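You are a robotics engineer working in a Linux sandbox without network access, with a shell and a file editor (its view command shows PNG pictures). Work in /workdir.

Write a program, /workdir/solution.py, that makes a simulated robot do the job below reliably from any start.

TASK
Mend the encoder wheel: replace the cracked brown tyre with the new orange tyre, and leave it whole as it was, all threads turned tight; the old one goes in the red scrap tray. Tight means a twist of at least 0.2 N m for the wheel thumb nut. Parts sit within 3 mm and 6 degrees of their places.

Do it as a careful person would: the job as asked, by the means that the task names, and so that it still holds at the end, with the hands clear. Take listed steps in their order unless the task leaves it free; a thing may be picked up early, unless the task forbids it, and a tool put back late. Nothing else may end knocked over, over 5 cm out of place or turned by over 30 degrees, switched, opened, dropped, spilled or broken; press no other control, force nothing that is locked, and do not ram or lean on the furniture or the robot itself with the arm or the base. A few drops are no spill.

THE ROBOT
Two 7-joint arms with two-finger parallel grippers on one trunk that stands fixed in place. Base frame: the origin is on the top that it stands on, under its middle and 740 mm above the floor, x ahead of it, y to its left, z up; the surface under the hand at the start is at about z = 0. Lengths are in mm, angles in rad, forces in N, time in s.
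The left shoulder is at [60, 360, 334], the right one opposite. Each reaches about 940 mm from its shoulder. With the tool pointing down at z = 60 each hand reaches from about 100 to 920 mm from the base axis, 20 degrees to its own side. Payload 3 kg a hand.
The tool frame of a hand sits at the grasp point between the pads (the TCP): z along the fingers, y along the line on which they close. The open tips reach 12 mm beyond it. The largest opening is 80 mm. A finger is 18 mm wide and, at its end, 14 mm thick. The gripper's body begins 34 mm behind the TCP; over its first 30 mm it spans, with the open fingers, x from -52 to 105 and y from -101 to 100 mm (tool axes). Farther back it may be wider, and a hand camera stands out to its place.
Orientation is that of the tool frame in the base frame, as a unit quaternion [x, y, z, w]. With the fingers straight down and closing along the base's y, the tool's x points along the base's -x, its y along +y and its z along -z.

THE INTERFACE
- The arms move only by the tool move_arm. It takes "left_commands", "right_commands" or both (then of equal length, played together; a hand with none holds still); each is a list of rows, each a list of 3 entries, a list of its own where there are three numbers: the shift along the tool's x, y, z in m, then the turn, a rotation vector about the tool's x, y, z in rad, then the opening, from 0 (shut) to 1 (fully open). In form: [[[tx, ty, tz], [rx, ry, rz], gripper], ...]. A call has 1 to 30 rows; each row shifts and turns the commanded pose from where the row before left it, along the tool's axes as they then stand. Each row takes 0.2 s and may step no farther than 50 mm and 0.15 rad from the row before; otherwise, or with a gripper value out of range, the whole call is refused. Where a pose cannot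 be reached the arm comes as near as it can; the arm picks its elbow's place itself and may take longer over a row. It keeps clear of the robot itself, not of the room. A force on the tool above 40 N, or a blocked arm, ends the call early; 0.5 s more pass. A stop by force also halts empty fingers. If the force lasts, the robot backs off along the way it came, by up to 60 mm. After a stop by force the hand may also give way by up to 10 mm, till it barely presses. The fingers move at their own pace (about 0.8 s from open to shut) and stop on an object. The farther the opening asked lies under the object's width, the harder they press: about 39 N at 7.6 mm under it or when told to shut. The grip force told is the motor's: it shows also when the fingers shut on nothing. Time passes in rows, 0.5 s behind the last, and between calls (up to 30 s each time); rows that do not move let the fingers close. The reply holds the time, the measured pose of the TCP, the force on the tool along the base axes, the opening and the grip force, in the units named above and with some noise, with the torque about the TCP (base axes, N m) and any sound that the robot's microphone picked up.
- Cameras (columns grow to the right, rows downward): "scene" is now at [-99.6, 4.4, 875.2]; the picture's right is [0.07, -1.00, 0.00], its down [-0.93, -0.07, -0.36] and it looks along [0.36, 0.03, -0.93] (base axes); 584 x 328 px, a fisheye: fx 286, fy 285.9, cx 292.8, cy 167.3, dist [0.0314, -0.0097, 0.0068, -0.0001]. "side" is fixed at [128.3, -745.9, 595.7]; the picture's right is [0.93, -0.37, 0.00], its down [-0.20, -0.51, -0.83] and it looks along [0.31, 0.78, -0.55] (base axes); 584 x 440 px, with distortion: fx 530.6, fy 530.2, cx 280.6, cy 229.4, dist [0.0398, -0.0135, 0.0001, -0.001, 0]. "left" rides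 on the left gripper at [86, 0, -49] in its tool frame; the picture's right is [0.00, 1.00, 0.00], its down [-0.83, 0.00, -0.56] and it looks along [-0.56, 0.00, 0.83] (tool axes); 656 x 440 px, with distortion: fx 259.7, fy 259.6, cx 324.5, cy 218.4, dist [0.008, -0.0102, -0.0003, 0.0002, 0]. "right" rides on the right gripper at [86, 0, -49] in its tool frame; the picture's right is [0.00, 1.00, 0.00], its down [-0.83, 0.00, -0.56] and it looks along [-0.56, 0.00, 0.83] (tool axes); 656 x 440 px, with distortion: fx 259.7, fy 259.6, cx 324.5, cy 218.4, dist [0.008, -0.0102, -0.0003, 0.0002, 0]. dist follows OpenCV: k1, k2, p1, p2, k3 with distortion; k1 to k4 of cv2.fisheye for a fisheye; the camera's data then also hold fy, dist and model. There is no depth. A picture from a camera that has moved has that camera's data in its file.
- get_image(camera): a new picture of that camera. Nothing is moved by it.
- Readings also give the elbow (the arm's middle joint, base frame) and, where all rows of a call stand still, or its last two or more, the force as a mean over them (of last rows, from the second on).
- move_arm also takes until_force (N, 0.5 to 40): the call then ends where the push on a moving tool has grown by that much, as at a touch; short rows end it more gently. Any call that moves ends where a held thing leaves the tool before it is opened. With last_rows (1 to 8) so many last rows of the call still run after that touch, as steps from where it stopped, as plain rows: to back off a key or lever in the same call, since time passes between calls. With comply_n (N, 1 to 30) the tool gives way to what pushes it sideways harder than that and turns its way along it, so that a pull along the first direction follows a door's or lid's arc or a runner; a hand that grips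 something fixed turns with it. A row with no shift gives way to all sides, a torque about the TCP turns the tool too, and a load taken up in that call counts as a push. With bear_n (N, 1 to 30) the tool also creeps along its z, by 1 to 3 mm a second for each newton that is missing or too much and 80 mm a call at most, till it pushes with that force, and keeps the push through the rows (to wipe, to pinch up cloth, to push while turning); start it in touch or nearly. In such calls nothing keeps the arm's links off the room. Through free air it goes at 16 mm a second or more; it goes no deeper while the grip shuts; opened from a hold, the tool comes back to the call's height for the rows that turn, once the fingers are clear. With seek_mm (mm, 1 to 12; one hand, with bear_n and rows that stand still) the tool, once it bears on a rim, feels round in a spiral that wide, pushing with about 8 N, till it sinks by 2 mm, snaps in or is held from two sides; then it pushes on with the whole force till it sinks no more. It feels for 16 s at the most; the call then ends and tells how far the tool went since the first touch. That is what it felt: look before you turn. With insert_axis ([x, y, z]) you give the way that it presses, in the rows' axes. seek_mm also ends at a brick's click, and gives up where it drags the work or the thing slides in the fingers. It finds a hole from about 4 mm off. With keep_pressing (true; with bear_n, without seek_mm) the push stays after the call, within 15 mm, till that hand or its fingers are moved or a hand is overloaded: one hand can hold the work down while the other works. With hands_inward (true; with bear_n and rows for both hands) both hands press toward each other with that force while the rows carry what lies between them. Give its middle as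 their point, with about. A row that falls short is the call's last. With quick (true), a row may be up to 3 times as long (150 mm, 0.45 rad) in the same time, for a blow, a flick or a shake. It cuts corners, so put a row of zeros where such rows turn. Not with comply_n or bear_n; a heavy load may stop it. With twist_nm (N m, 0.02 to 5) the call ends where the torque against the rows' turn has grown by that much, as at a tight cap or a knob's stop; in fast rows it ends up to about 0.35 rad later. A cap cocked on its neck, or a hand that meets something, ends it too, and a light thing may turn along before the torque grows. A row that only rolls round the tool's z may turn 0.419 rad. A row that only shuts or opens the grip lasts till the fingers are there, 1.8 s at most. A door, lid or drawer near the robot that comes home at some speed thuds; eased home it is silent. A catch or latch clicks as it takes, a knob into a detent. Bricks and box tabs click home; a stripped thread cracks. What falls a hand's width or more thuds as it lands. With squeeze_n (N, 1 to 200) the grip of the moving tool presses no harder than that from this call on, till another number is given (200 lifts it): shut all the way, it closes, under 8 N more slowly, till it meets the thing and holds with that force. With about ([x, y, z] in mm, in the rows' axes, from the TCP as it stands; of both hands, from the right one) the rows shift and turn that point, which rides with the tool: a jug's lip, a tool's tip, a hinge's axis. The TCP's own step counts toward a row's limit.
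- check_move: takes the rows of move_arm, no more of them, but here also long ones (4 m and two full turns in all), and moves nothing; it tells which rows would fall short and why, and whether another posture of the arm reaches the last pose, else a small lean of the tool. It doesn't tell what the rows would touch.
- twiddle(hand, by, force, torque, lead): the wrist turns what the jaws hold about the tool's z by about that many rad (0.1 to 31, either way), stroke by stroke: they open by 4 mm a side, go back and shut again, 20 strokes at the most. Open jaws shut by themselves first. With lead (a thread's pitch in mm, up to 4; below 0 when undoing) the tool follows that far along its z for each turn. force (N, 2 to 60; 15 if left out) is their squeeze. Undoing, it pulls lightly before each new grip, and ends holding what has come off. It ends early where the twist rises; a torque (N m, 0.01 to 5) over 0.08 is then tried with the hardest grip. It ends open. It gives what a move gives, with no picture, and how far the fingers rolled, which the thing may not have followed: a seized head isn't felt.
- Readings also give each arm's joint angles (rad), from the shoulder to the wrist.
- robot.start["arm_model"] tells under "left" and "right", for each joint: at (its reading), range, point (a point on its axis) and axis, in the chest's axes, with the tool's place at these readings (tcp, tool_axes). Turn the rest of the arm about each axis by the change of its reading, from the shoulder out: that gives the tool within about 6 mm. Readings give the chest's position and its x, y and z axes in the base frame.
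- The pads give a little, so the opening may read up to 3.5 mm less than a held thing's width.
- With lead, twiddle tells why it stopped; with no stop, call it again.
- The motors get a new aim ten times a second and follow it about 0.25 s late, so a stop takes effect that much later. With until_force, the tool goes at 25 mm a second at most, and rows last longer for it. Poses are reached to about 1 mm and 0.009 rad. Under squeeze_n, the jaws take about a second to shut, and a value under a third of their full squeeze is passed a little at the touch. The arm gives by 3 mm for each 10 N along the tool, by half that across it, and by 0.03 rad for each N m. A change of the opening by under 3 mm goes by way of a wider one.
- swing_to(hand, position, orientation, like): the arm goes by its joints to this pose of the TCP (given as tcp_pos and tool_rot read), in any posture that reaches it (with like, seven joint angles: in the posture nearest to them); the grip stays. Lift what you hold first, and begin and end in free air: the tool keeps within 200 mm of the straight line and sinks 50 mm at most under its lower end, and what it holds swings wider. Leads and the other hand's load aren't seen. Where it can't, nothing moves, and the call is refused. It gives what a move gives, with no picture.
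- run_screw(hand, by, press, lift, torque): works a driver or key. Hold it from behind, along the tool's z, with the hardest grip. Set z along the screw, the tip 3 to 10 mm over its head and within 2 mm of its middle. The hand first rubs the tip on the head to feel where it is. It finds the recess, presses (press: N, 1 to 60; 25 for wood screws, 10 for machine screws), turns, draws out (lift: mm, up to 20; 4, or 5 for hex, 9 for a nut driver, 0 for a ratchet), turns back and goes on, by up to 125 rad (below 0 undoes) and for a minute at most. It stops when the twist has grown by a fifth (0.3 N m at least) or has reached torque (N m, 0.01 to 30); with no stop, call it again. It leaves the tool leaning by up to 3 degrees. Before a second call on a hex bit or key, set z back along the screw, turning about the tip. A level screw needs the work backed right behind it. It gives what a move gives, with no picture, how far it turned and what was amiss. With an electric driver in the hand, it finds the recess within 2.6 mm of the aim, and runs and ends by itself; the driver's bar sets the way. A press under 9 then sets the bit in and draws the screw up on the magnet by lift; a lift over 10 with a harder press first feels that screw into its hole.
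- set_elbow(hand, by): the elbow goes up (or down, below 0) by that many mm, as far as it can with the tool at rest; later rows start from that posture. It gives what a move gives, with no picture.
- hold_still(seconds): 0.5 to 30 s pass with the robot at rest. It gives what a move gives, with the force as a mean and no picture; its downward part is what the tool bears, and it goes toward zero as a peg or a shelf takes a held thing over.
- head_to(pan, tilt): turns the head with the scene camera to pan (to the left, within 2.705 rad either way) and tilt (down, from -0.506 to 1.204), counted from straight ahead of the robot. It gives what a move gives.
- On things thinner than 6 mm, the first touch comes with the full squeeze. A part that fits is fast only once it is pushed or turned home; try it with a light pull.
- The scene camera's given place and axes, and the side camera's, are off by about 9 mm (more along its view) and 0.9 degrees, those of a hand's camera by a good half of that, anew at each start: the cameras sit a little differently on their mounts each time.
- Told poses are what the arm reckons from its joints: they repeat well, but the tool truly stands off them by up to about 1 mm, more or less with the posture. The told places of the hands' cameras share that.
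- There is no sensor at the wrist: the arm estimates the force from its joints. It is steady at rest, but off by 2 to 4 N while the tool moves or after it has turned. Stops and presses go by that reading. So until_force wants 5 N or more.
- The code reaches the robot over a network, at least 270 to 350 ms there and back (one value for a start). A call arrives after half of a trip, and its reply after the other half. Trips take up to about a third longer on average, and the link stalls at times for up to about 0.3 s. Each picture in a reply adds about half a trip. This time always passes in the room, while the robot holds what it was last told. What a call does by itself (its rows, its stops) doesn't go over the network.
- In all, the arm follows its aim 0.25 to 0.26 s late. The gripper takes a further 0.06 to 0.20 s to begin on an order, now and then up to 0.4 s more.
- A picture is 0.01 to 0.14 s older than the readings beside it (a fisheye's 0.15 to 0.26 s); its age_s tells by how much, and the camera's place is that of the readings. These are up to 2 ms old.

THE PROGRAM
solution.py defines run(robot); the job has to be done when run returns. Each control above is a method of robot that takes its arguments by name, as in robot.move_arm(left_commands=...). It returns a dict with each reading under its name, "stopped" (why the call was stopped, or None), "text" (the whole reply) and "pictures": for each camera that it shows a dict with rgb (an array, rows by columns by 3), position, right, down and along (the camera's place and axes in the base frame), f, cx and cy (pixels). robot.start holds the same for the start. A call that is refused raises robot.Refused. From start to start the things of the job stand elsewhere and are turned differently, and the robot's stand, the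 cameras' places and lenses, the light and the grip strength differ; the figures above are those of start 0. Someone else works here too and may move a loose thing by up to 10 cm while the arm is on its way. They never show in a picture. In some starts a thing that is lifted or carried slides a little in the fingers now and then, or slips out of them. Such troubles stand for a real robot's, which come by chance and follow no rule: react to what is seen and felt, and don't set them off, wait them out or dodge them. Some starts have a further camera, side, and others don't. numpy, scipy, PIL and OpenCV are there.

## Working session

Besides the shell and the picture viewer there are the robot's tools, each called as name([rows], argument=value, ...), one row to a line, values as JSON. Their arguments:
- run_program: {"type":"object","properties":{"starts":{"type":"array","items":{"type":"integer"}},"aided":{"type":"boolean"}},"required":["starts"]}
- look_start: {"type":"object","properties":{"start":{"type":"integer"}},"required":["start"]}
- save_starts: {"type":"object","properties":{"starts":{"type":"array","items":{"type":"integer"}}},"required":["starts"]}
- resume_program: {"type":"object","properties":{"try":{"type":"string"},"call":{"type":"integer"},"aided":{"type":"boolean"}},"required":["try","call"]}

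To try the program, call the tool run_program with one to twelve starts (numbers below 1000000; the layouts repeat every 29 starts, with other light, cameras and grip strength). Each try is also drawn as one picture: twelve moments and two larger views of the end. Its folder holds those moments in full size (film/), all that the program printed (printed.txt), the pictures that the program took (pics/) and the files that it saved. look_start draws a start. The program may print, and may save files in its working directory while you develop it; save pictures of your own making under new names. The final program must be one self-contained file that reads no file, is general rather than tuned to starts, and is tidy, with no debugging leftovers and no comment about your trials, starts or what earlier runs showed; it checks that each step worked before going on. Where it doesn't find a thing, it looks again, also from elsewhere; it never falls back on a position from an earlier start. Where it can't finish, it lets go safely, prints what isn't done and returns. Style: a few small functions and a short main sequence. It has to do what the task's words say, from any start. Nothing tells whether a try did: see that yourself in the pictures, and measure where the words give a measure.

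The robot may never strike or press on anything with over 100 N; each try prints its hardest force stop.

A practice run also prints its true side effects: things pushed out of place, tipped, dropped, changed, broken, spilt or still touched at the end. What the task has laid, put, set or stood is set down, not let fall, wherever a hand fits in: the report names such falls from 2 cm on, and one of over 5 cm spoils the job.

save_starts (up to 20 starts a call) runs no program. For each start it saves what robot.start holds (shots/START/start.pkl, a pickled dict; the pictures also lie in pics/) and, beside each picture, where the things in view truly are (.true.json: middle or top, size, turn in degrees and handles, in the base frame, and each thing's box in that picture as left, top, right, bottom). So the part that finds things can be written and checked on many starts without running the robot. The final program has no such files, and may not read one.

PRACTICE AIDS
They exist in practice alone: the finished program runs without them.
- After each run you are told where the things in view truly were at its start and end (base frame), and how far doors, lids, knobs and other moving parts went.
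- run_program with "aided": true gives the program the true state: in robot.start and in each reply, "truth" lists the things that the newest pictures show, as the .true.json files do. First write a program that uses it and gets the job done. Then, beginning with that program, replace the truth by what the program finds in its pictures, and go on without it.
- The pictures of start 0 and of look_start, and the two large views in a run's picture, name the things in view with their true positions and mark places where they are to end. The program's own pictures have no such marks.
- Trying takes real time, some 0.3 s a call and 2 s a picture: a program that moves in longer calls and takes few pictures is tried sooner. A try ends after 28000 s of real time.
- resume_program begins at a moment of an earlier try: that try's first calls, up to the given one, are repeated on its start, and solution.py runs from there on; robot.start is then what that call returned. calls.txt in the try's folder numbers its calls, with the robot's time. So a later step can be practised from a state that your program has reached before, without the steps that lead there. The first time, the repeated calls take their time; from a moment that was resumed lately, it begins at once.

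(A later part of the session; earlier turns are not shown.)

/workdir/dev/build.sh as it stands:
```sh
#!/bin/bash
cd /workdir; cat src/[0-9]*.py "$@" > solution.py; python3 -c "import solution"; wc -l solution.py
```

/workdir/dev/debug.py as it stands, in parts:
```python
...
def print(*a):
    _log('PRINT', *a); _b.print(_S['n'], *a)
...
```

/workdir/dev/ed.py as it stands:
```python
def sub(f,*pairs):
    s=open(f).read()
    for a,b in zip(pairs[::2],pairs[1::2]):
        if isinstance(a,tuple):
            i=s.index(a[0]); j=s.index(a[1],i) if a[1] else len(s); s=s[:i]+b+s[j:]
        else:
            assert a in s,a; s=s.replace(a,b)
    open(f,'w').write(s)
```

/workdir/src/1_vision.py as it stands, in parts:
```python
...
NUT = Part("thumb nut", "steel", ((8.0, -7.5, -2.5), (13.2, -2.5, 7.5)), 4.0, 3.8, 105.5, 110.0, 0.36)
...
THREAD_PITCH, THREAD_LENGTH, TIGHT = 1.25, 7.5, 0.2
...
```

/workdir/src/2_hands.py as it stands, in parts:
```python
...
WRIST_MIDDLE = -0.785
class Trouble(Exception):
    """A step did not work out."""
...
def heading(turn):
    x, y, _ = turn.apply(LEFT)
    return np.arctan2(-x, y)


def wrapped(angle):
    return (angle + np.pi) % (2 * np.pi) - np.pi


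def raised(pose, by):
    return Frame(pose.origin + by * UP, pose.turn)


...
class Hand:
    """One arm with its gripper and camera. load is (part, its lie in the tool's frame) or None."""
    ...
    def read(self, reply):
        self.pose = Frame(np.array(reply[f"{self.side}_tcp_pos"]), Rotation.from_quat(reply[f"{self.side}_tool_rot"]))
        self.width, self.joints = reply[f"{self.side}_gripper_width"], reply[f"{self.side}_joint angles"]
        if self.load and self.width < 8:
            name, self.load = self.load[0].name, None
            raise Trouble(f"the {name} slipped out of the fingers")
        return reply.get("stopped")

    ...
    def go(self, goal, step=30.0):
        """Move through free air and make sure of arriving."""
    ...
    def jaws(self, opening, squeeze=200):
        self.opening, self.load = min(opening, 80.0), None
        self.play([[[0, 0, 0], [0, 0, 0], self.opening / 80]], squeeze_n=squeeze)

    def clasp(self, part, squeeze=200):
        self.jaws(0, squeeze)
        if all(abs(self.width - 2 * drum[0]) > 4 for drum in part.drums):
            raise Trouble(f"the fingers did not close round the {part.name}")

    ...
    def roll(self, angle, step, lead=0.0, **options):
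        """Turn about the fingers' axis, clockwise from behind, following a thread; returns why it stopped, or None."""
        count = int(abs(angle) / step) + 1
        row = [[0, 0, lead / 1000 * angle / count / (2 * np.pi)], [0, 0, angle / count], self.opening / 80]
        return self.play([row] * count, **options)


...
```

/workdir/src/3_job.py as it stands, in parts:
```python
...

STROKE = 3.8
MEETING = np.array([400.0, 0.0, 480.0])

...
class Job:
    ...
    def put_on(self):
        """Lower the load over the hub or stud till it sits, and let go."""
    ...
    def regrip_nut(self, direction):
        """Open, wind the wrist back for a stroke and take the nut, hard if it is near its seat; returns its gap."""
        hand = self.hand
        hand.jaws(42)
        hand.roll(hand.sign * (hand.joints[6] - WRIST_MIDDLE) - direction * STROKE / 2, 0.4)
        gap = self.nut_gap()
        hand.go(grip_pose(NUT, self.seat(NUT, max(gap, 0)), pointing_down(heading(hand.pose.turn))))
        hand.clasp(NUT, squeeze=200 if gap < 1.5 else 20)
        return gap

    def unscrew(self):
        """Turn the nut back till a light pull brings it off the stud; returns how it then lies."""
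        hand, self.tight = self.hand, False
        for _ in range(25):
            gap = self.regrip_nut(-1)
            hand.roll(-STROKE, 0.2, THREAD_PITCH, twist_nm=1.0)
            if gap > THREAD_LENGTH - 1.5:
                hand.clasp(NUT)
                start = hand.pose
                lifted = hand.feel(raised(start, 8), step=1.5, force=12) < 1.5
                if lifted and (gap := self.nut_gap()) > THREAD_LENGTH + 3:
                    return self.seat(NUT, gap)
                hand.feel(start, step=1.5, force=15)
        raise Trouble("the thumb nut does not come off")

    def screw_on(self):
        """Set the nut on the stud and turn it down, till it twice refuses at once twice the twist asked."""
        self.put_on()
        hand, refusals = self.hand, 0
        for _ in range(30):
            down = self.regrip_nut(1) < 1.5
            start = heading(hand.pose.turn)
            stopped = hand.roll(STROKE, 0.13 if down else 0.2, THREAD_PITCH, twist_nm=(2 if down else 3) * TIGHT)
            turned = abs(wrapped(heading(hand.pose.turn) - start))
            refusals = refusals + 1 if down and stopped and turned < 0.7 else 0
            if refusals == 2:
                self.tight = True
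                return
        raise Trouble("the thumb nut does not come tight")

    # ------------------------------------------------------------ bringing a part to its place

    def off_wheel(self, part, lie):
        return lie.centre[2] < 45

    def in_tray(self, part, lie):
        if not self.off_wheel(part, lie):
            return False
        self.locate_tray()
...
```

```bash
cd /workdir && cat > dev/tw.py <<'E'
import sys,re,os
for run in sys.argv[1:]:
    T=open(f'{run}/log.txt').read()
    if '>>> screw_on' not in T: continue
    L=T.split('>>> screw_on')[-1].split('\n')
    out=[];gap=None;py=None;pt=None;tot=0
    for l in L:
        if 'nut_gap' in l: gap=float(re.search(r'\[(.*?)\]',l).group(1).split()[2])-105.5
        m=re.search(r'yaw (\S+) .* g (\S+) F.* Tz (\S+)',l)
        if m and 'move_arm' in l:
            y,g,t=map(float,m.groups())
            if 'twist_nm' in l:
                a=(py-y+0.3)%6.283-0.3; tot+=a; side=l.split()[3]
                out.append('%.1f%s%.2f%s'%(gap,':' if g<25 else '#',a,'!' if 'stopped' in l else ''))
            py,pt=y,t
    print(os.path.basename(run),side,'total %.1f'%tot,' '.join(out[-int(os.environ.get('N',99)):]))
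E
python3 dev/tw.py runs/025*; N=5 python3 dev/tw.py runs/02[0-4]*
```

```text
025_start107 r total 43.6 7.9:3.80 7.2:3.80 6.2:3.81 5.4:3.79 4.6:3.80 4.1:3.79 3.2:3.80 2.4:3.80 1.7:3.80 0.8#3.81 0.1#0.74! 0.1#0.54! -0.1#3.80 0.0#0.20! -0.0#0.26!
025_start108 r total 39.0 7.7:3.80 6.5:3.80 6.0:3.80 5.2:3.80 4.6:3.80 3.8:3.80 3.1:3.80 2.0:3.80 1.5:3.80 0.6#3.80 -0.2#0.66! -0.3#0.28!
025_start109 r total 38.9 8.4:3.80 7.3:3.79 6.4:3.81 5.7:3.79 5.0:3.79 4.2:3.80 3.4:3.80 2.5:3.80 1.9:3.80 1.5#3.80 0.2#0.63! 0.3#0.23!
025_start111 r total 41.0 8.8:3.81 7.2:3.80 6.6:3.81 5.9:3.80 5.7:3.80 4.2:3.79 3.7:3.80 2.9:3.79 2.1:3.79 1.4#3.81 0.6#2.32! 0.6#0.27! 0.3#0.39!
025_start112 l total 38.3 8.7:3.80 7.6:2.12! 7.2:3.80 6.4:1.79! 6.2:1.99! 5.6:2.17! 5.2:1.81! 4.7:1.77! 4.7:2.80! 4.0:1.47! 3.5:1.54! 3.2:2.05! 2.8:2.56! 2.4:3.80 1.6:3.17! 1.2#0.97! 0.6#0.29! 0.6#0.42!
025_start120 r total 39.6 7.7:3.80 6.8:3.80 6.0:3.79 5.2:3.80 4.4:3.79 3.8:3.80 2.8:3.81 2.3:3.79 1.4#3.50! 0.7#3.80 -0.0#1.50! -0.2#0.24! -0.4#0.19!
025_start121 r total 40.4 10.0:3.80 7.5:3.81 6.8:3.80 6.2:3.80 5.2:3.80 4.4:3.80 3.8:3.79 3.2:3.79 2.4:3.80 1.5#3.80 0.6#2.01! 0.5#0.11! 0.3#0.22!
025_start125 r total 39.2 8.8:3.80 6.8:3.81 5.8:3.80 5.4:3.80 4.6:3.80 3.8:3.79 3.2:3.79 2.4:3.80 1.8:3.80 0.8#3.68! 0.3#0.73! 0.0#0.41! 0.1#0.12!
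025_start126 l total 39.2 8.9:1.55! 7.6:1.46! 7.1:1.85! 6.7:1.02! 6.8:1.45! 6.6:1.11! 6.3:1.93! 5.8:1.59! 5.9:1.81! 5.3:1.66! 5.2:1.86! 4.6:1.48! 4.1:1.37! 4.0:1.18! 4.0:1.24! 3.5:1.27! 3.3:1.38! 3.1:1.72! 2.7:2.22! 2.2:1.54! 2.1:1.48! 1.5#0.99! 1.7:1.60! 1.0#0.79! 1.0#0.48! 1.0#0.84! 0.6#0.76! 0.8#0.71! 0.3#0.62! 0.2#0.21!
025_start127 r total 40.5 8.3:3.80 6.8:3.80 6.3:3.81 5.6:3.79 4.6:3.80 4.0:3.80 3.7:3.79 2.8:3.80 1.7:3.80 1.1#3.81 0.4#2.17! 0.0#0.13! 0.0#0.19!
020_start0 r total 39.2 0.9#1.31! 0.7#2.12! 0.2#0.86! 0.3#0.37! 0.1#0.32!
020_start1 l total 40.4 1.8:3.81 1.2#3.79 0.3#2.02! 0.0#0.32! 0.1#0.06!
020_start14 r total 40.6 1.9:3.79 1.1#3.80 0.0#2.19! 0.1#0.35! 0.1#0.07!
020_start17 r total 40.9 2.1:3.80 1.5#3.80 0.5#2.36! 0.2#0.26! 0.2#0.25!
021_start2 r total 44.2 0.2#1.65! -0.1#0.35! 0.1#3.79 0.0#0.03! 0.1#0.37!
021_start23 r total 40.4 2.2:3.80 1.5:3.80 0.9#1.66! 0.8#0.30! 0.5#0.45!
021_start26 r total 40.9 1.3#3.80 0.5#1.67! 0.4#0.70! 0.0#0.21! 0.3#0.28!
021_start27 r total 38.9 3.0:3.81 2.3:3.80 1.5#3.80 0.6#0.40! 0.7#0.45!
021_start28 r total 40.6 2.2:3.79 1.4#3.81 0.6#1.86! 0.3#0.28! 0.6#0.47!
021_start3 r total 43.5 1.6:3.80 0.6#1.35! 0.8#3.80 0.6#0.29! 0.7#0.04!
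021_start6 r total 40.3 1.8:3.80 0.9#3.79 0.4#1.65! 0.1#0.22! 0.2#0.42!
022_start10 l total 39.4 2.4:3.80 1.6:3.80 0.9#0.90! 0.7#0.30! 0.5#0.25!
022_start4 r total 41.7 1.9:3.80 1.2#3.79 0.5#2.92! 0.1#0.36! 0.0#0.38!
022_start5 r total 40.3 1.7:3.80 1.1#3.79 0.5#1.43! 0.0#0.67! 0.2#0.16!
022_start9 r total 39.8 1.7:3.81 1.0#3.79 0.2#1.24! -0.0#0.24! -0.2#0.29!
024_start12 l total 44.8 1.4#3.79 0.7#2.46! 0.2#3.79 0.3#0.47! 0.2#0.04!
024_start13 r total 39.0 1.9:3.80 1.1#3.80 0.2#0.75! 0.2#0.12! 0.1#0.15!
024_start15 r total 39.0 2.5:3.81 1.8:3.80 1.2#3.81 0.2#0.59! 0.0#0.32!
024_start16 r total 40.3 1.8:3.79 1.0#3.79 0.6#2.08! 0.2#0.06! 0.1#0.16!
024_start18 l total 39.1 0.7#1.16! 0.8#1.35! 0.5#1.15! 0.2#0.49! 0.0#0.24!
024_start19 r total 39.7 1.6:3.80 0.5#3.80 0.1#1.17! -0.0#0.37! -0.2#0.11!
024_start7 r total 39.9 1.5#3.80 1.0#3.79 0.4#1.65! -0.2#0.07! -0.3#0.10!
024_start8 r total 43.6 -0.1#1.00! -0.1#0.43! 0.0#1.07! -0.3#0.04! -0.1#0.04!
```

```bash
cd /workdir && cat > dev/tw2.py <<'E'
import sys,re,os,numpy as np
for run in sys.argv[1:]:
    T=open(f'{run}/log.txt').read()
    if '>>> screw_on' not in T: continue
    L=T.split('>>> screw_on')[-1].split('\n')
    out=[];py=None;tot=0;ty=None;last=None;true=0
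    for l in L:
        m=re.search(r'thumb nut.*TRUE \[.*?\] \S+ (\S+)',l)
        if m and ('nut_gap' in l or 'lie_among' in l):
            y=np.radians(float(m.group(1)))
            if last:
                d=(ty-y+0.5)%6.283-0.5; true+=d; out.append(last+'(%.2f)'%d); last=None
            ty=y
        m=re.search(r'yaw (\S+) .* g (\S+) F.* Tz (\S+)',l)
        if m and 'move_arm' in l:
            y,g,t=map(float,m.groups())
            if 'twist_nm' in l:
                a=(py-y+0.3)%6.283-0.3; tot+=a; side=l.split()[3]; G=g
                last='%.2f%s'%(a,'!' if 'stopped' in l else '')
            py=y
    print(os.path.basename(run),side,'g%.0f total %.1f true %.2f'%(G,tot,true),out[0],out[1],'..',' '.join(out[-5:]))
E
python3 dev/tw2.py runs/02[0-4]*; ls old dev; grep -il "strip\|crack" runs/*/printed.txt runs/*/calls.txt 2>/dev/null | head
```

```text
020_start0 r g38 total 39.2 true 38.82 3.80(3.80) 3.80(3.80) .. 1.31!(1.33) 2.12!(2.11) 0.86!(0.73) 0.37!(0.31) 0.32!(0.16)
020_start1 l g50 total 40.4 true 38.88 3.80(3.79) 3.80(3.58) .. 3.81(3.67) 3.79(3.70) 2.02!(1.85) 0.32!(0.23) 0.06!(0.05)
020_start14 r g39 total 40.6 true 39.01 3.79(3.77) 3.80(3.65) .. 3.79(3.67) 3.80(3.77) 2.19!(1.94) 0.35!(0.23) 0.07!(0.05)
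020_start17 r g47 total 40.9 true 39.02 3.81(3.58) 3.80(3.89) .. 3.80(3.67) 3.80(3.79) 2.36!(2.06) 0.26!(0.02) 0.25!(0.00)
021_start2 r g41 total 44.2 true 39.23 3.81(3.86) 3.80(3.65) .. 1.65!(1.38) 0.35!(0.03) 3.79(0.37) 0.03!(0.00) 0.37!(0.00)
021_start23 r g46 total 40.4 true 38.78 3.80(3.80) 3.80(3.72) .. 3.80(3.68) 3.80(3.67) 1.66!(1.50) 0.30!(0.33) 0.45!(0.19)
021_start26 r g48 total 40.9 true 38.94 3.80(3.75) 3.81(3.82) .. 3.80(3.77) 1.67!(1.41) 0.70!(0.52) 0.21!(0.00) 0.28!(0.00)
021_start27 r g43 total 38.9 true 38.55 3.79(3.82) 3.80(3.73) .. 3.81(3.79) 3.80(3.79) 3.80(3.80) 0.40!(0.40) 0.45!(0.40)
021_start28 r g48 total 40.6 true 38.82 3.79(3.79) 3.80(3.67) .. 3.79(3.67) 3.81(3.80) 1.86!(1.57) 0.28!(0.30) 0.47!(0.05)
021_start3 r g44 total 43.5 true 38.94 3.79(3.79) 3.80(3.70) .. 3.80(3.68) 1.35!(1.17) 3.80(0.47) 0.29!(0.00) 0.04!(0.00)
021_start6 r g42 total 40.3 true 39.15 3.79(3.80) 3.80(3.80) .. 3.80(3.79) 3.79(3.80) 1.65!(1.20) 0.22!(0.05) 0.42!(0.03)
022_start10 l g36 total 39.4 true 38.95 3.79(3.79) 3.80(3.77) .. 3.80(3.79) 3.80(3.70) 0.90!(0.75) 0.30!(0.31) 0.25!(0.03)
022_start4 r g48 total 41.7 true 39.95 3.80(3.80) 3.79(3.82) .. 3.80(3.67) 3.79(3.77) 2.92!(2.67) 0.36!(0.03) 0.38!(0.03)
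022_start5 r g38 total 40.3 true 39.15 3.81(3.72) 3.81(3.79) .. 3.80(3.80) 3.79(3.77) 1.43!(1.15) 0.67!(0.17) 0.16!(0.00)
022_start9 r g39 total 39.8 true 39.04 3.80(3.77) 3.79(3.79) .. 3.81(3.75) 3.79(3.79) 1.24!(1.27) 0.24!(0.16) 0.29!(0.05)
024_start12 l g38 total 44.8 true 39.16 3.80(3.79) 3.80(3.65) .. 3.79(3.77) 2.46!(2.20) 3.79(0.07) 0.47!(0.02) 0.04!(0.00)
024_start13 r g44 total 39.0 true 38.71 3.80(3.75) 3.79(3.70) .. 3.80(3.80) 3.80(3.80) 0.75!(0.75) 0.12!(0.19) 0.15!(0.10)
024_start15 r g42 total 39.0 true 38.34 3.81(3.73) 3.80(3.70) .. 3.81(3.80) 3.80(3.87) 3.81(3.80) 0.59!(0.59) 0.32!(0.35)
024_start16 r g48 total 40.3 true 38.95 3.80(3.82) 3.80(3.80) .. 3.79(3.79) 3.79(3.79) 2.08!(1.69) 0.06!(0.02) 0.16!(0.02)
024_start18 l g37 total 39.1 true 38.80 2.97!(2.98) 3.80(3.79) .. 1.16!(1.13) 1.35!(1.34) 1.15!(1.13) 0.49!(0.38) 0.24!(0.23)
024_start19 r g47 total 39.7 true 38.76 3.80(3.82) 3.79(3.82) .. 3.80(3.67) 3.80(3.79) 1.17!(1.15) 0.37!(0.38) 0.11!(0.09)
024_start7 r g47 total 39.9 true 39.20 3.81(3.82) 3.81(3.82) .. 3.80(3.80) 3.79(3.80) 1.65!(1.68) 0.07!(0.07) 0.10!(0.03)
024_start8 r g51 total 43.6 true 39.27 3.80(3.72) 3.80(3.58) .. 1.00!(0.10) 0.43!(0.00) 1.07!(0.02) 0.04!(0.02) 0.04!(0.00)
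dev:
a.png
b.png
b1.py
b2.py
b3.py
b4.py
base.py
build.sh
c.png
c1.py
c2.py
c3.py
c4.py
col.py
debug.py
drops.py
e1.py
e10.py
e11.py
e12.py
e13.py
e14.py
e2.py
e3.py
e4.py
e5.py
e6.py
e7.py
e8.py
e9.py
ed.py
fl.py
geo.py
lg.sh
list.py
m0.npy
mont.py
ov.py
pr.sh
t1.py
t2.py
t3.py
t4.py
t5.py
t6.py
tw.py
tw2.py
tyres.pkl

old:
src_015
runs/003_start0/printed.txt
runs/004_start0/printed.txt
runs/005_start0/printed.txt
runs/006_start0/printed.txt
runs/007_start0/printed.txt
runs/008_start0/printed.txt
runs/009_start0/printed.txt
runs/010_start0/printed.txt
```

```bash
cd /workdir && cat > dev/tw3.py <<'E'
import sys,re,os,numpy as np
for run in sys.argv[1:]:
    T=open(f'{run}/log.txt').read()
    if '>>> screw_on' not in T: continue
    def strokes(L):
        M=[(l,re.search(r'yaw (\S+) .* g (\S+) F.* Tz (\S+)',l)) for l in L.split('\n') if 'move_arm' in l or 'hold_still' in l]
        return ['%.2f%s %+.2f>%+.2f'%((float(M[i-1][1][1])-float(m[1])+0.3)%6.283-0.3,'!' if 'stopped' in l else '',float(m[3]),float(M[i+1][1][3])) for i,(l,m) in enumerate(M[:-1]) if 'twist_nm' in l]
    print(os.path.basename(run),' | '.join(strokes(T.split('>>> screw_on')[-1])[-7:]))
E
python3 dev/tw3.py runs/021_start{2,3,27} runs/024_start{12,15,8} runs/025_start{107,126,112}; grep -i "strip" runs/00*/printed.txt | head -3 | cut -c1-300; grep -h "twiddle" runs/0{09,10,11,12,13}*/log.txt 2>/dev/null | grep -i "torque\|twist" | cut -c1-60,200-520 | tail -8
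```

```text
021_start2 3.80 -0.05>-0.09 | 3.79 +0.06>+0.05 | 1.65! -0.12>+0.02 | 0.35! -0.03>+0.11 | 3.79 +0.20>-0.07 | 0.03! +0.14>+0.02 | 0.37! +0.03>+0.02
021_start3 3.81 +0.02>-0.10 | 3.79 -0.18>-0.17 | 3.80 -0.06>-0.12 | 1.35! -0.13>+0.05 | 3.80 +0.06>-0.15 | 0.29! -0.01>-0.01 | 0.04! +0.17>+0.02
021_start27 3.80 -0.15>-0.26 | 3.80 +0.22>+0.12 | 3.81 -0.18>-0.20 | 3.80 -0.26>-0.16 | 3.80 -0.14>-0.13 | 0.40! +0.11>+0.17 | 0.45! -0.07>-0.09
024_start12 3.80 -0.23>-0.21 | 3.80 -0.36>-0.31 | 3.79 -0.26>-0.26 | 2.46! -0.15>-0.20 | 3.79 +0.08>-0.26 | 0.47! +0.08>-0.09 | 0.04! -0.06>-0.05
024_start15 3.80 -0.60>-0.28 | 3.80 -0.51>-0.36 | 3.81 -0.56>-0.41 | 3.80 -0.55>-0.63 | 3.81 -0.11>-0.19 | 0.59! +0.23>+0.24 | 0.32! +0.19>+0.19
024_start8 2.41! -0.19>-0.09 | 0.62! -0.06>+0.13 | 1.00! +0.14>+0.01 | 0.43! +0.29>+0.14 | 1.07! +0.23>+0.07 | 0.04! -0.07>-0.09 | 0.04! +0.05>-0.05
025_start107 3.80 -0.33>-0.36 | 3.81 +0.02>-0.09 | 0.74! +0.05>+0.20 | 0.54! -0.20>+0.00 | 3.80 -0.43>-0.36 | 0.20! -0.04>-0.06 | 0.26! -0.16>-0.02
025_start126 0.79! +0.37>+0.35 | 0.48! +0.32>+0.31 | 0.84! +0.35>+0.38 | 0.76! +0.33>+0.30 | 0.71! +0.21>+0.26 | 0.62! +0.06>+0.11 | 0.21! +0.07>+0.15
025_start112 2.05! +0.57>+0.62 | 2.56! +0.51>+0.55 | 3.80 +0.21>+0.28 | 3.17! +0.56>+0.54 | 0.97! +0.33>+0.33 | 0.29! +0.21>+0.24 | 0.42! +0.09>+0.22
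```

```bash
cd /workdir && grep -n "twist_nm" runs/025_start109/calls.txt | tail -4 | cut -c1-200; tail -32 runs/025_start109/calls.txt | cut -c1-120;  grep "twist_nm" runs/025_start127/calls.txt | tail -4 | cut -c1-100; grep "twist_nm" runs/025_start126/calls.txt | tail -5 | cut -c1-100
```

```text
342 598.9 s move_arm
343 600.9 s move_arm
344 603.7 s move_arm
345 604.1 s get_image
346 605.4 s move_arm
347 606.7 s move_arm
348 613.5 s move_arm
349 614.7 s move_arm
350 617.6 s move_arm
351 618.0 s get_image
352 619.3 s move_arm
353 621.2 s move_arm
354 623.8 s move_arm
355 625.1 s move_arm
356 626.3 s move_arm
357 626.7 s get_image
358 628.0 s move_arm
359 629.4 s move_arm
360 630.9 s move_arm
361 632.1 s move_arm
362 633.4 s move_arm
363 633.8 s check_move
364 634.3 s check_move
365 640.9 s move_arm
366 641.2 s get_image
367 643.2 s check_move
368 643.5 s check_move
369 646.0 s move_arm
370 646.3 s get_image
371 647.4 s check_move
372 647.8 s get_image
373 650.1 s move_arm
```

```bash
cd /workdir && cat > dev/x1.py <<'E'


def run(robot):
    side = 'left' if robot.start['left_tcp_pos'][2] < 200 else 'right'
    hand = Hand(robot, side)
    def yaw():
        t = robot.get_image(camera=side)['truth']
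        return [(x['yaw'], x['centre'][2]) for x in t if 'nut' in x['name'] or 'plate' in x['name']]
    def T(n=3):
        return np.round([robot.hold_still(seconds=1)[side + '_torque'][2] for _ in range(n)], 2)
    hand.jaws(42)
    hand.roll(hand.sign * (hand.joints[6] - WRIST_MIDDLE) - STROKE / 2, 0.4)
    print(robot.hold_still(seconds=3)['text'])
    print('open', T(6), yaw())
    hand.clasp(NUT)
    print('shut', T(6), yaw())
    for i in range(14):
        hand.roll(0.2, 0.11, THREAD_PITCH)
        print(i, 'hand %.0f' % np.degrees(heading(hand.pose.turn)), T(), yaw())
    print('held', T(6)); hand.jaws(42); print('open', T(6), yaw())
    for i in range(3):
        hand.roll(hand.sign * (hand.joints[6] - WRIST_MIDDLE) - STROKE / 2, 0.4)
        hand.clasp(NUT)
        print(hand.roll(1.5, 0.13, 0, twist_nm=1.2))
        print('held', T(6)); hand.jaws(42); print('open', T(6), yaw())
    hand.go(raised(hand.pose, 60))
E
dev/build.sh dev/x1.py
```

```text
1114 solution.py
```

resume_program(try="025_start109", call=349, aided=true)

```text
start 109: the program ran to its end; ended at 868 s after 154 calls; force stops 0; side effects: none; picture: runs/029_start109/film.png
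truly, at the start (base frame, mm): new orange tyre middle [117.0, 114.0, 8.0], turned 58.0 degrees; blue side plate middle [270.0, 50.0, 91.0], turned -90.0 degrees; wheel thumb nut middle [270.0, 50.0, 105.0], turned -90.0 degrees; cracked brown tyre middle [270.0, 50.0, 76.0], turned -90.0 degrees; scrap top [320.0, -185.0, 4.0], turned -90.0 degrees; leaflet middle [505.0, -13.0, 133.0], turned -90.0 degrees; smooth black tyre middle [385.0, 250.0, 8.0], turned -90.0 degrees; red scrap tray middle [320.0, -185.0, 14.0], turned -90.0 degrees
truly, at the end (base frame, mm): new orange tyre middle [270.0, 50.0, 76.0], turned 160.0 degrees; blue side plate middle [269.0, 50.0, 91.0], turned -82.0 degrees; wheel thumb nut middle [270.0, 50.0, 105.0], turned -25.0 degrees; cracked brown tyre middle [320.0, -185.0, 12.0], turned -91.0 degrees; scrap top [320.0, -185.0, 4.0], turned -90.0 degrees; leaflet middle [505.0, -13.0, 133.0], turned -90.0 degrees; smooth black tyre middle [385.0, 250.0, 8.0], turned -90.0 degrees; red scrap tray middle [320.0, -185.0, 14.0], turned -90.0 degrees
clock: 622.4
left_tcp_pos: [-211.2, 779.6, 479.9]
left_tool_rot: [-0.645, 0.764, 0.001, 0.001]
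left_contact_force: [-1.7, -0.2, -1.5]
left_mean force: [-1.36, -0.21, -1.73]
left_torque: [0.42, -0.02, -0.23]
left_gripper_width: 80.0
left_grip_force: 0.0
left_joint angles: [-0.78, -0.538, -1.07, 1.887, -0.466, 1.536, -0.368]
left_elbow: [-82.1, 321.0, 626.0]
right_tcp_pos: [270.7, 48.8, 113.0]
right_tool_rot: [0.955, 0.298, -0.001, -0.001]
right_contact_force: [-1.5, 1.0, 0.1]
right_mean force: [-1.48, 1.0, 0.24]
right_torque: [-0.23, -0.12, 0.15]
right_gripper_width: 42.2
right_grip_force: 0.1
right_joint angles: [0.702, 0.18, 0.37, 2.532, -0.147, 0.447, -2.548]
right_elbow: [142.0, -251.8, 631.0]
chest position: [0.1, 0.1, 333.9]
chest axes: [[1.0, 0.0, 0.0], [0.0, 1.0, 0.0], [0.0, 0.0, 1.0]]
head pan, tilt: [0.0, 1.201]
open [0.15 0.14 0.12 0.14 0.13 0.08] [(-76.0, 91.0), (27.0, 105.0)]
shut [0.16 0.17 0.17 0.09 0.14 0.13] [(-76.0, 91.0), (27.0, 105.0)]
0 hand -156 [0.19 0.25 0.21] [(-76.0, 91.0), (16.0, 105.0)]
1 hand -167 [0.2  0.17 0.17] [(-76.0, 91.0), (5.0, 105.0)]
2 hand -179 [0.31 0.18 0.33] [(-77.0, 91.0), (-7.0, 105.0)]
3 hand 170 [0.27 0.24 0.25] [(-77.0, 91.0), (-12.0, 105.0)]
4 hand 158 [ 0.06 -0.04  0.2 ] [(-77.0, 91.0), (-12.0, 105.0)]
5 hand 147 [0.18 0.1  0.15] [(-78.0, 91.0), (-16.0, 105.0)]
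6 hand 135 [0.16 0.13 0.18] [(-78.0, 91.0), (-18.0, 105.0)]
7 hand 123 [ 0.02 -0.03  0.07] [(-78.0, 91.0), (-19.0, 105.0)]
8 hand 113 [0.22 0.24 0.18] [(-79.0, 91.0), (-20.0, 105.0)]
9 hand 101 [ 0.22 -0.03  0.15] [(-79.0, 91.0), (-20.0, 105.0)]
10 hand 89 [-0.04 -0.08  0.  ] [(-79.0, 91.0), (-20.0, 105.0)]
11 hand 78 [0.1  0.11 0.16] [(-79.0, 91.0), (-21.0, 105.0)]
12 hand 66 [-0.15 -0.22 -0.02] [(-79.0, 91.0), (-21.0, 105.0)]
13 hand 55 [ 0.   -0.12 -0.19] [(-79.0, 91.0), (-21.0, 105.0)]
held [-0.2  -0.17 -0.2  -0.06 -0.12 -0.17]
open [-0.08 -0.05 -0.09 -0.1  -0.11 -0.08] [(-79.0, 91.0), (-21.0, 105.0)]
None
held [0.18 0.23 0.16 0.15 0.12 0.03]
open [-0.04 -0.04  0.02  0.02  0.01  0.03] [(-80.0, 91.0), (-22.0, 105.0)]
None
held [-0.02 -0.07  0.02  0.08  0.01  0.1 ]
open [-0.13 -0.11 -0.11 -0.1  -0.08 -0.08] [(-81.0, 91.0), (-24.0, 105.0)]
None
held [0.14 0.08 0.16 0.15 0.05 0.18]
open [0.07 0.05 0.05 0.05 0.04 0.04] [(-82.0, 91.0), (-25.0, 105.0)]
```

```bash
cd /workdir && cat > dev/x1.py <<'E'


def run(robot):
    side = 'left' if robot.start['left_tcp_pos'][2] < 200 else 'right'
    hand = Hand(robot, side)
    def yaw():
        t = robot.get_image(camera=side)['truth']
        return [x['yaw'] for x in t if 'nut' in x['name'] or 'plate' in x['name'] or 'orange' in x['name']]
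    hand.jaws(42)
    hand.roll(hand.sign * (hand.joints[6] - WRIST_MIDDLE) - STROKE / 2, 0.4)
    home = hand.pose
    def back():
        hand.jaws(42)
        hand.roll(hand.sign * (hand.joints[6] - WRIST_MIDDLE) - STROKE / 2 - 0.3, 0.4)
        hand.go(home)
    print(yaw())
    for i in range(3):
        back(); hand.clasp(NUT); print(hand.roll(STROKE, 0.2, 0, twist_nm=1.2), yaw())
    for step in (0.13,):
      for shut in (0, 1):
        for tw in (0.1, 0.15, 0.2, 0.3, 0.4, 0.5, 0.6, 0.8):
            back()
            if shut: hand.clasp(NUT)
            s = hand.roll(1.5, step, 0, twist_nm=tw)
            print(step, shut, tw, bool(s), '%.2f' % wrapped(heading(home.turn) - heading(hand.pose.turn)))
    print(yaw())
    back()
    for tq in (0.25, 0.4):
        r = robot.twiddle(hand=side, by=3, force=40, torque=tq, lead=1.25); hand.read(r)
        print([l for l in r['text'].split('\n') if not l.startswith(('left', 'right', 'chest', 'head', 'clock'))], yaw())
    hand.jaws(42)
    hand.go(raised(hand.pose, 60))
E
dev/build.sh dev/x1.py
```

```text
1120 solution.py
```

resume_program(try="025_start109", call=349, aided=true)

```text
start 109: the program ran to its end; ended at 815 s after 103 calls; force stops 0; side effects: none; picture: runs/030_start109/film.png
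truly, at the start (base frame, mm): new orange tyre middle [117.0, 114.0, 8.0], turned 58.0 degrees; blue side plate middle [270.0, 50.0, 91.0], turned -90.0 degrees; wheel thumb nut middle [270.0, 50.0, 105.0], turned -90.0 degrees; cracked brown tyre middle [270.0, 50.0, 76.0], turned -90.0 degrees; scrap top [320.0, -185.0, 4.0], turned -90.0 degrees; leaflet middle [505.0, -13.0, 133.0], turned -90.0 degrees; smooth black tyre middle [385.0, 250.0, 8.0], turned -90.0 degrees; red scrap tray middle [320.0, -185.0, 14.0], turned -90.0 degrees
truly, at the end (base frame, mm): new orange tyre middle [270.0, 50.0, 76.0], turned 161.0 degrees; blue side plate middle [269.0, 50.0, 91.0], turned -80.0 degrees; wheel thumb nut middle [270.0, 50.0, 105.0], turned -28.0 degrees; cracked brown tyre middle [320.0, -185.0, 12.0], turned -91.0 degrees; scrap top [320.0, -185.0, 4.0], turned -90.0 degrees; leaflet middle [505.0, -13.0, 133.0], turned -90.0 degrees; smooth black tyre middle [385.0, 250.0, 8.0], turned -90.0 degrees; red scrap tray middle [320.0, -185.0, 14.0], turned -90.0 degrees
[163.0, -76.0, 27.0]
None [163.0, -77.0, -22.0]
None [162.0, -77.0, -23.0]
None [162.0, -78.0, -25.0]
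0.13 0 0.1 True 0.32
0.13 0 0.15 True 0.28
0.13 0 0.2 False 1.51
0.13 0 0.3 False 1.51
0.13 0 0.4 False 1.51
0.13 0 0.5 False 1.50
0.13 0 0.6 False 1.51
0.13 0 0.8 False 1.50
0.13 1 0.1 True 0.02
0.13 1 0.15 True 0.26
0.13 1 0.2 True 0.02
0.13 1 0.3 True 0.05
0.13 1 0.4 True 0.28
0.13 1 0.5 True 0.33
0.13 1 0.6 True 0.34
0.13 1 0.8 False 1.49
[162.0, -79.0, -27.0]
['fingers rolled: 0.297', 'strokes: 2', 'stopped: the twist at the wrist rose to the torque asked for'] [161.0, -79.0, -27.0]
['fingers rolled: 0.506', 'strokes: 2', 'stopped: the twist at the wrist rose to the torque asked for'] [161.0, -80.0, -28.0]
```

```bash
cd /workdir && grep twist_nm runs/025_start127/log.txt | tail -4 | cut -c1-40; sed -i 's/print(step, shut, tw, bool(s)/print(step, shut, tw, s/; s/(0.1, 0.15, 0.2, 0.3, 0.4, 0.5, 0.6, 0.8)/(0.2, 0.4, 0.6, 0.8, 1.0)/; s/for shut in (0, 1)/for shut in (0, 36, 200)/; s/if shut: hand.clasp(NUT)/if shut: hand.clasp(NUT, shut)/' dev/x1.py; dev/build.sh dev/x1.py
```

```text
443 743 move_arm r 30 {'twist_nm': 0.4} 
449 758 move_arm r 30 {'twist_nm': 0.4} 
455 765 move_arm r 30 {'twist_nm': 0.4} 
461 772 move_arm r 30 {'twist_nm': 0.4} 
1120 solution.py
```

resume_program(try="025_start127", call=444, aided=true)

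```text
start 127: the program ran to its end; ended at 959 s after 101 calls; force stops 0; side effects: none; picture: runs/031_start127/film.png
truly, at the start (base frame, mm): new orange tyre middle [164.0, 201.0, 8.0], turned -107.0 degrees; blue side plate middle [270.0, -50.0, 91.0], turned -90.0 degrees; wheel thumb nut middle [270.0, -50.0, 105.0], turned -90.0 degrees; cracked brown tyre middle [270.0, -50.0, 76.0], turned -90.0 degrees; scrap top [320.0, -285.0, 4.0], turned -90.0 degrees; leaflet middle [548.0, -127.0, 133.0], turned -101.0 degrees; smooth black tyre middle [385.0, 150.0, 8.0], turned -90.0 degrees; core tube middle [365.0, -565.0, 26.0], turned -90.0 degrees; plunger needle middle [295.0, -560.0, 29.0], turned -90.0 degrees
truly, at the end (base frame, mm): new orange tyre middle [270.0, -50.0, 76.0], turned -101.0 degrees; blue side plate middle [270.0, -50.0, 91.0], turned -110.0 degrees; wheel thumb nut middle [270.0, -50.0, 105.0], turned 160.0 degrees; cracked brown tyre middle [320.0, -285.0, 12.0], turned -85.0 degrees; scrap top [320.0, -286.0, 4.0], turned -90.0 degrees; smooth black tyre middle [385.0, 150.0, 8.0], turned -90.0 degrees; red scrap tray middle [320.0, -286.0, 14.0], turned -90.0 degrees; leaflet middle [548.0, -127.0, 133.0], turned -101.0 degrees
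[-98.0, -105.0, -62.0]
None [-99.0, -106.0, 168.0]
None [-99.0, -107.0, 166.0]
None [-100.0, -108.0, 164.0]
0.13 0 0.2 None 1.51
0.13 0 0.4 None 1.51
0.13 0 0.6 None 1.51
0.13 0 0.8 None 1.51
0.13 0 1.0 None 1.51
0.13 36 0.2 stopped in row 2 (right hand): the torque grew by the amount asked; the commanded pose is now the measured one 0.02
0.13 36 0.4 None 1.51
0.13 36 0.6 None 1.52
0.13 36 0.8 None 1.51
0.13 36 1.0 None 1.51
0.13 200 0.2 stopped in row 2 (right hand): the torque grew by the amount asked; the commanded pose is now the measured one 0.03
0.13 200 0.4 stopped in row 3 (right hand): the torque grew by the amount asked; the commanded pose is now the measured one 0.08
0.13 200 0.6 stopped in row 7 (right hand): the torque grew by the amount asked; the commanded pose is now the measured one 0.63
0.13 200 0.8 None 1.50
0.13 200 1.0 None 1.50
[-101.0, -110.0, 160.0]
['fingers rolled: 0.035', 'strokes: 2', 'stopped: the twist at the wrist rose to the torque asked for'] [-101.0, -110.0, 160.0]
['fingers rolled: 0.017', 'strokes: 2', 'stopped: the twist at the wrist rose to the torque asked for'] [-101.0, -110.0, 160.0]
```

```bash
cd /workdir && python3 - <<'E'
import sys; sys.path.insert(0,'dev')
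from ed import sub
sub('src/3_job.py', ('''    def screw_on(self):''', '''    # ------------------------------------------------------------ bringing'''), '''    def screw_on(self):
        """Set the nut on the stud, turn it down till the hardest grip slips round it, and test the twist it bears."""
        self.put_on()
        hand, owed = self.hand, 2 * np.pi * (NEAR_SEAT / THREAD_PITCH + 1)
        for _ in range(35):
            down, start = self.regrip_nut(1) < NEAR_SEAT, hand.joints[6]
            if owed > 0 or not down:
                hand.roll(STROKE, 0.2, THREAD_PITCH, twist_nm=TWIST_LIMIT)
                owed -= down * abs(hand.joints[6] - start)
            elif "torque" in (hand.roll(STROKE / 2, 0.13, twist_nm=1.5 * TIGHT) or ""):
                self.tight = True
                return
        raise Trouble("the thumb nut does not come tight")

''', '''STROKE = 3.8
''', '''STROKE, NEAR_SEAT, TWIST_LIMIT = 3.8, 1.5, 1.2
''', 'squeeze=200 if gap < 1.5 else 20', 'squeeze=200 if gap < NEAR_SEAT else 20', 'THREAD_PITCH, twist_nm=1.0)', 'THREAD_PITCH, twist_nm=TWIST_LIMIT)')
E
dev/build.sh dev/debug.py; awk 'length>120{print FILENAME": "FNR": "length}' src/*.py; for s in 107 108 109 111 112 120 121 125 126 127; do python3 - $s <<'E'
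import sys,re
L=open(f'/workdir/runs/025_start{sys.argv[1]}/log.txt').read().split('>>> unscrew')[1].split('>>> ')[0].split('\n')
print(sys.argv[1],' '.join(('%.1f'%(float(re.search(r'\[(.*?)\]',l).group(1).split()[2])-105.5) if 'nut_gap' in l else ('!' if 'stopped' in l else '.') if 'twist' in l else 'P') for l in L if 'nut_gap' in l or 'twist' in l or "until_force': 12" in l))
E
done
```

```text
1159 solution.py
107 0.7 . 1.5 . 2.2 . 2.7 . 3.5 . 4.3 . 5.3 . 6.0 . P 6.6 . P 7.4 . P 14.8
108 0.4 . 1.3 . 2.0 . 2.6 . 3.5 . 4.2 . 4.9 . 5.8 . 6.5 . P 7.3 . P 14.7
109 0.2 . 1.0 . 1.9 . 2.9 . 3.5 . 4.1 . 4.8 . 5.5 . 6.5 . P 7.4 . P 14.8
111 0.3 . 1.2 . 1.8 . 2.5 . 3.2 . 4.2 . 4.7 . 5.7 . 6.2 . P 7.2 . P 7.9 . P 14.8
112 0.3 . 1.3 . 1.8 . 2.7 . 3.7 . 4.3 . 5.0 . 6.0 . P 6.5 . P 7.3 . P 14.5
120 0.3 . 1.2 . 1.8 . 2.6 . 3.5 . 3.9 . 5.0 . 5.6 . 6.3 . P 7.2 . P 7.8 . P 15.3
121 0.6 . 1.6 . 2.6 . 3.0 . 3.8 . 4.5 . 5.5 . 6.2 . P 6.8 . P 7.6 . P 8.5 . P 15.1
125 1.3 . 1.7 . 2.6 . 3.2 . 4.2 . 4.9 . 5.4 . 6.1 . P 7.2 . P 7.8 . P 8.5 . P 15.1
126 0.8 . 1.4 . 2.3 . 3.2 . 3.8 . 4.4 . 5.5 . 6.1 . P 6.7 . P 7.5 . P 14.6
127 0.8 . 1.4 . 2.0 . 2.8 . 3.6 . 4.2 . 5.1 . 6.0 . 6.6 . P 7.5 . P 8.0 . P 15.0
```

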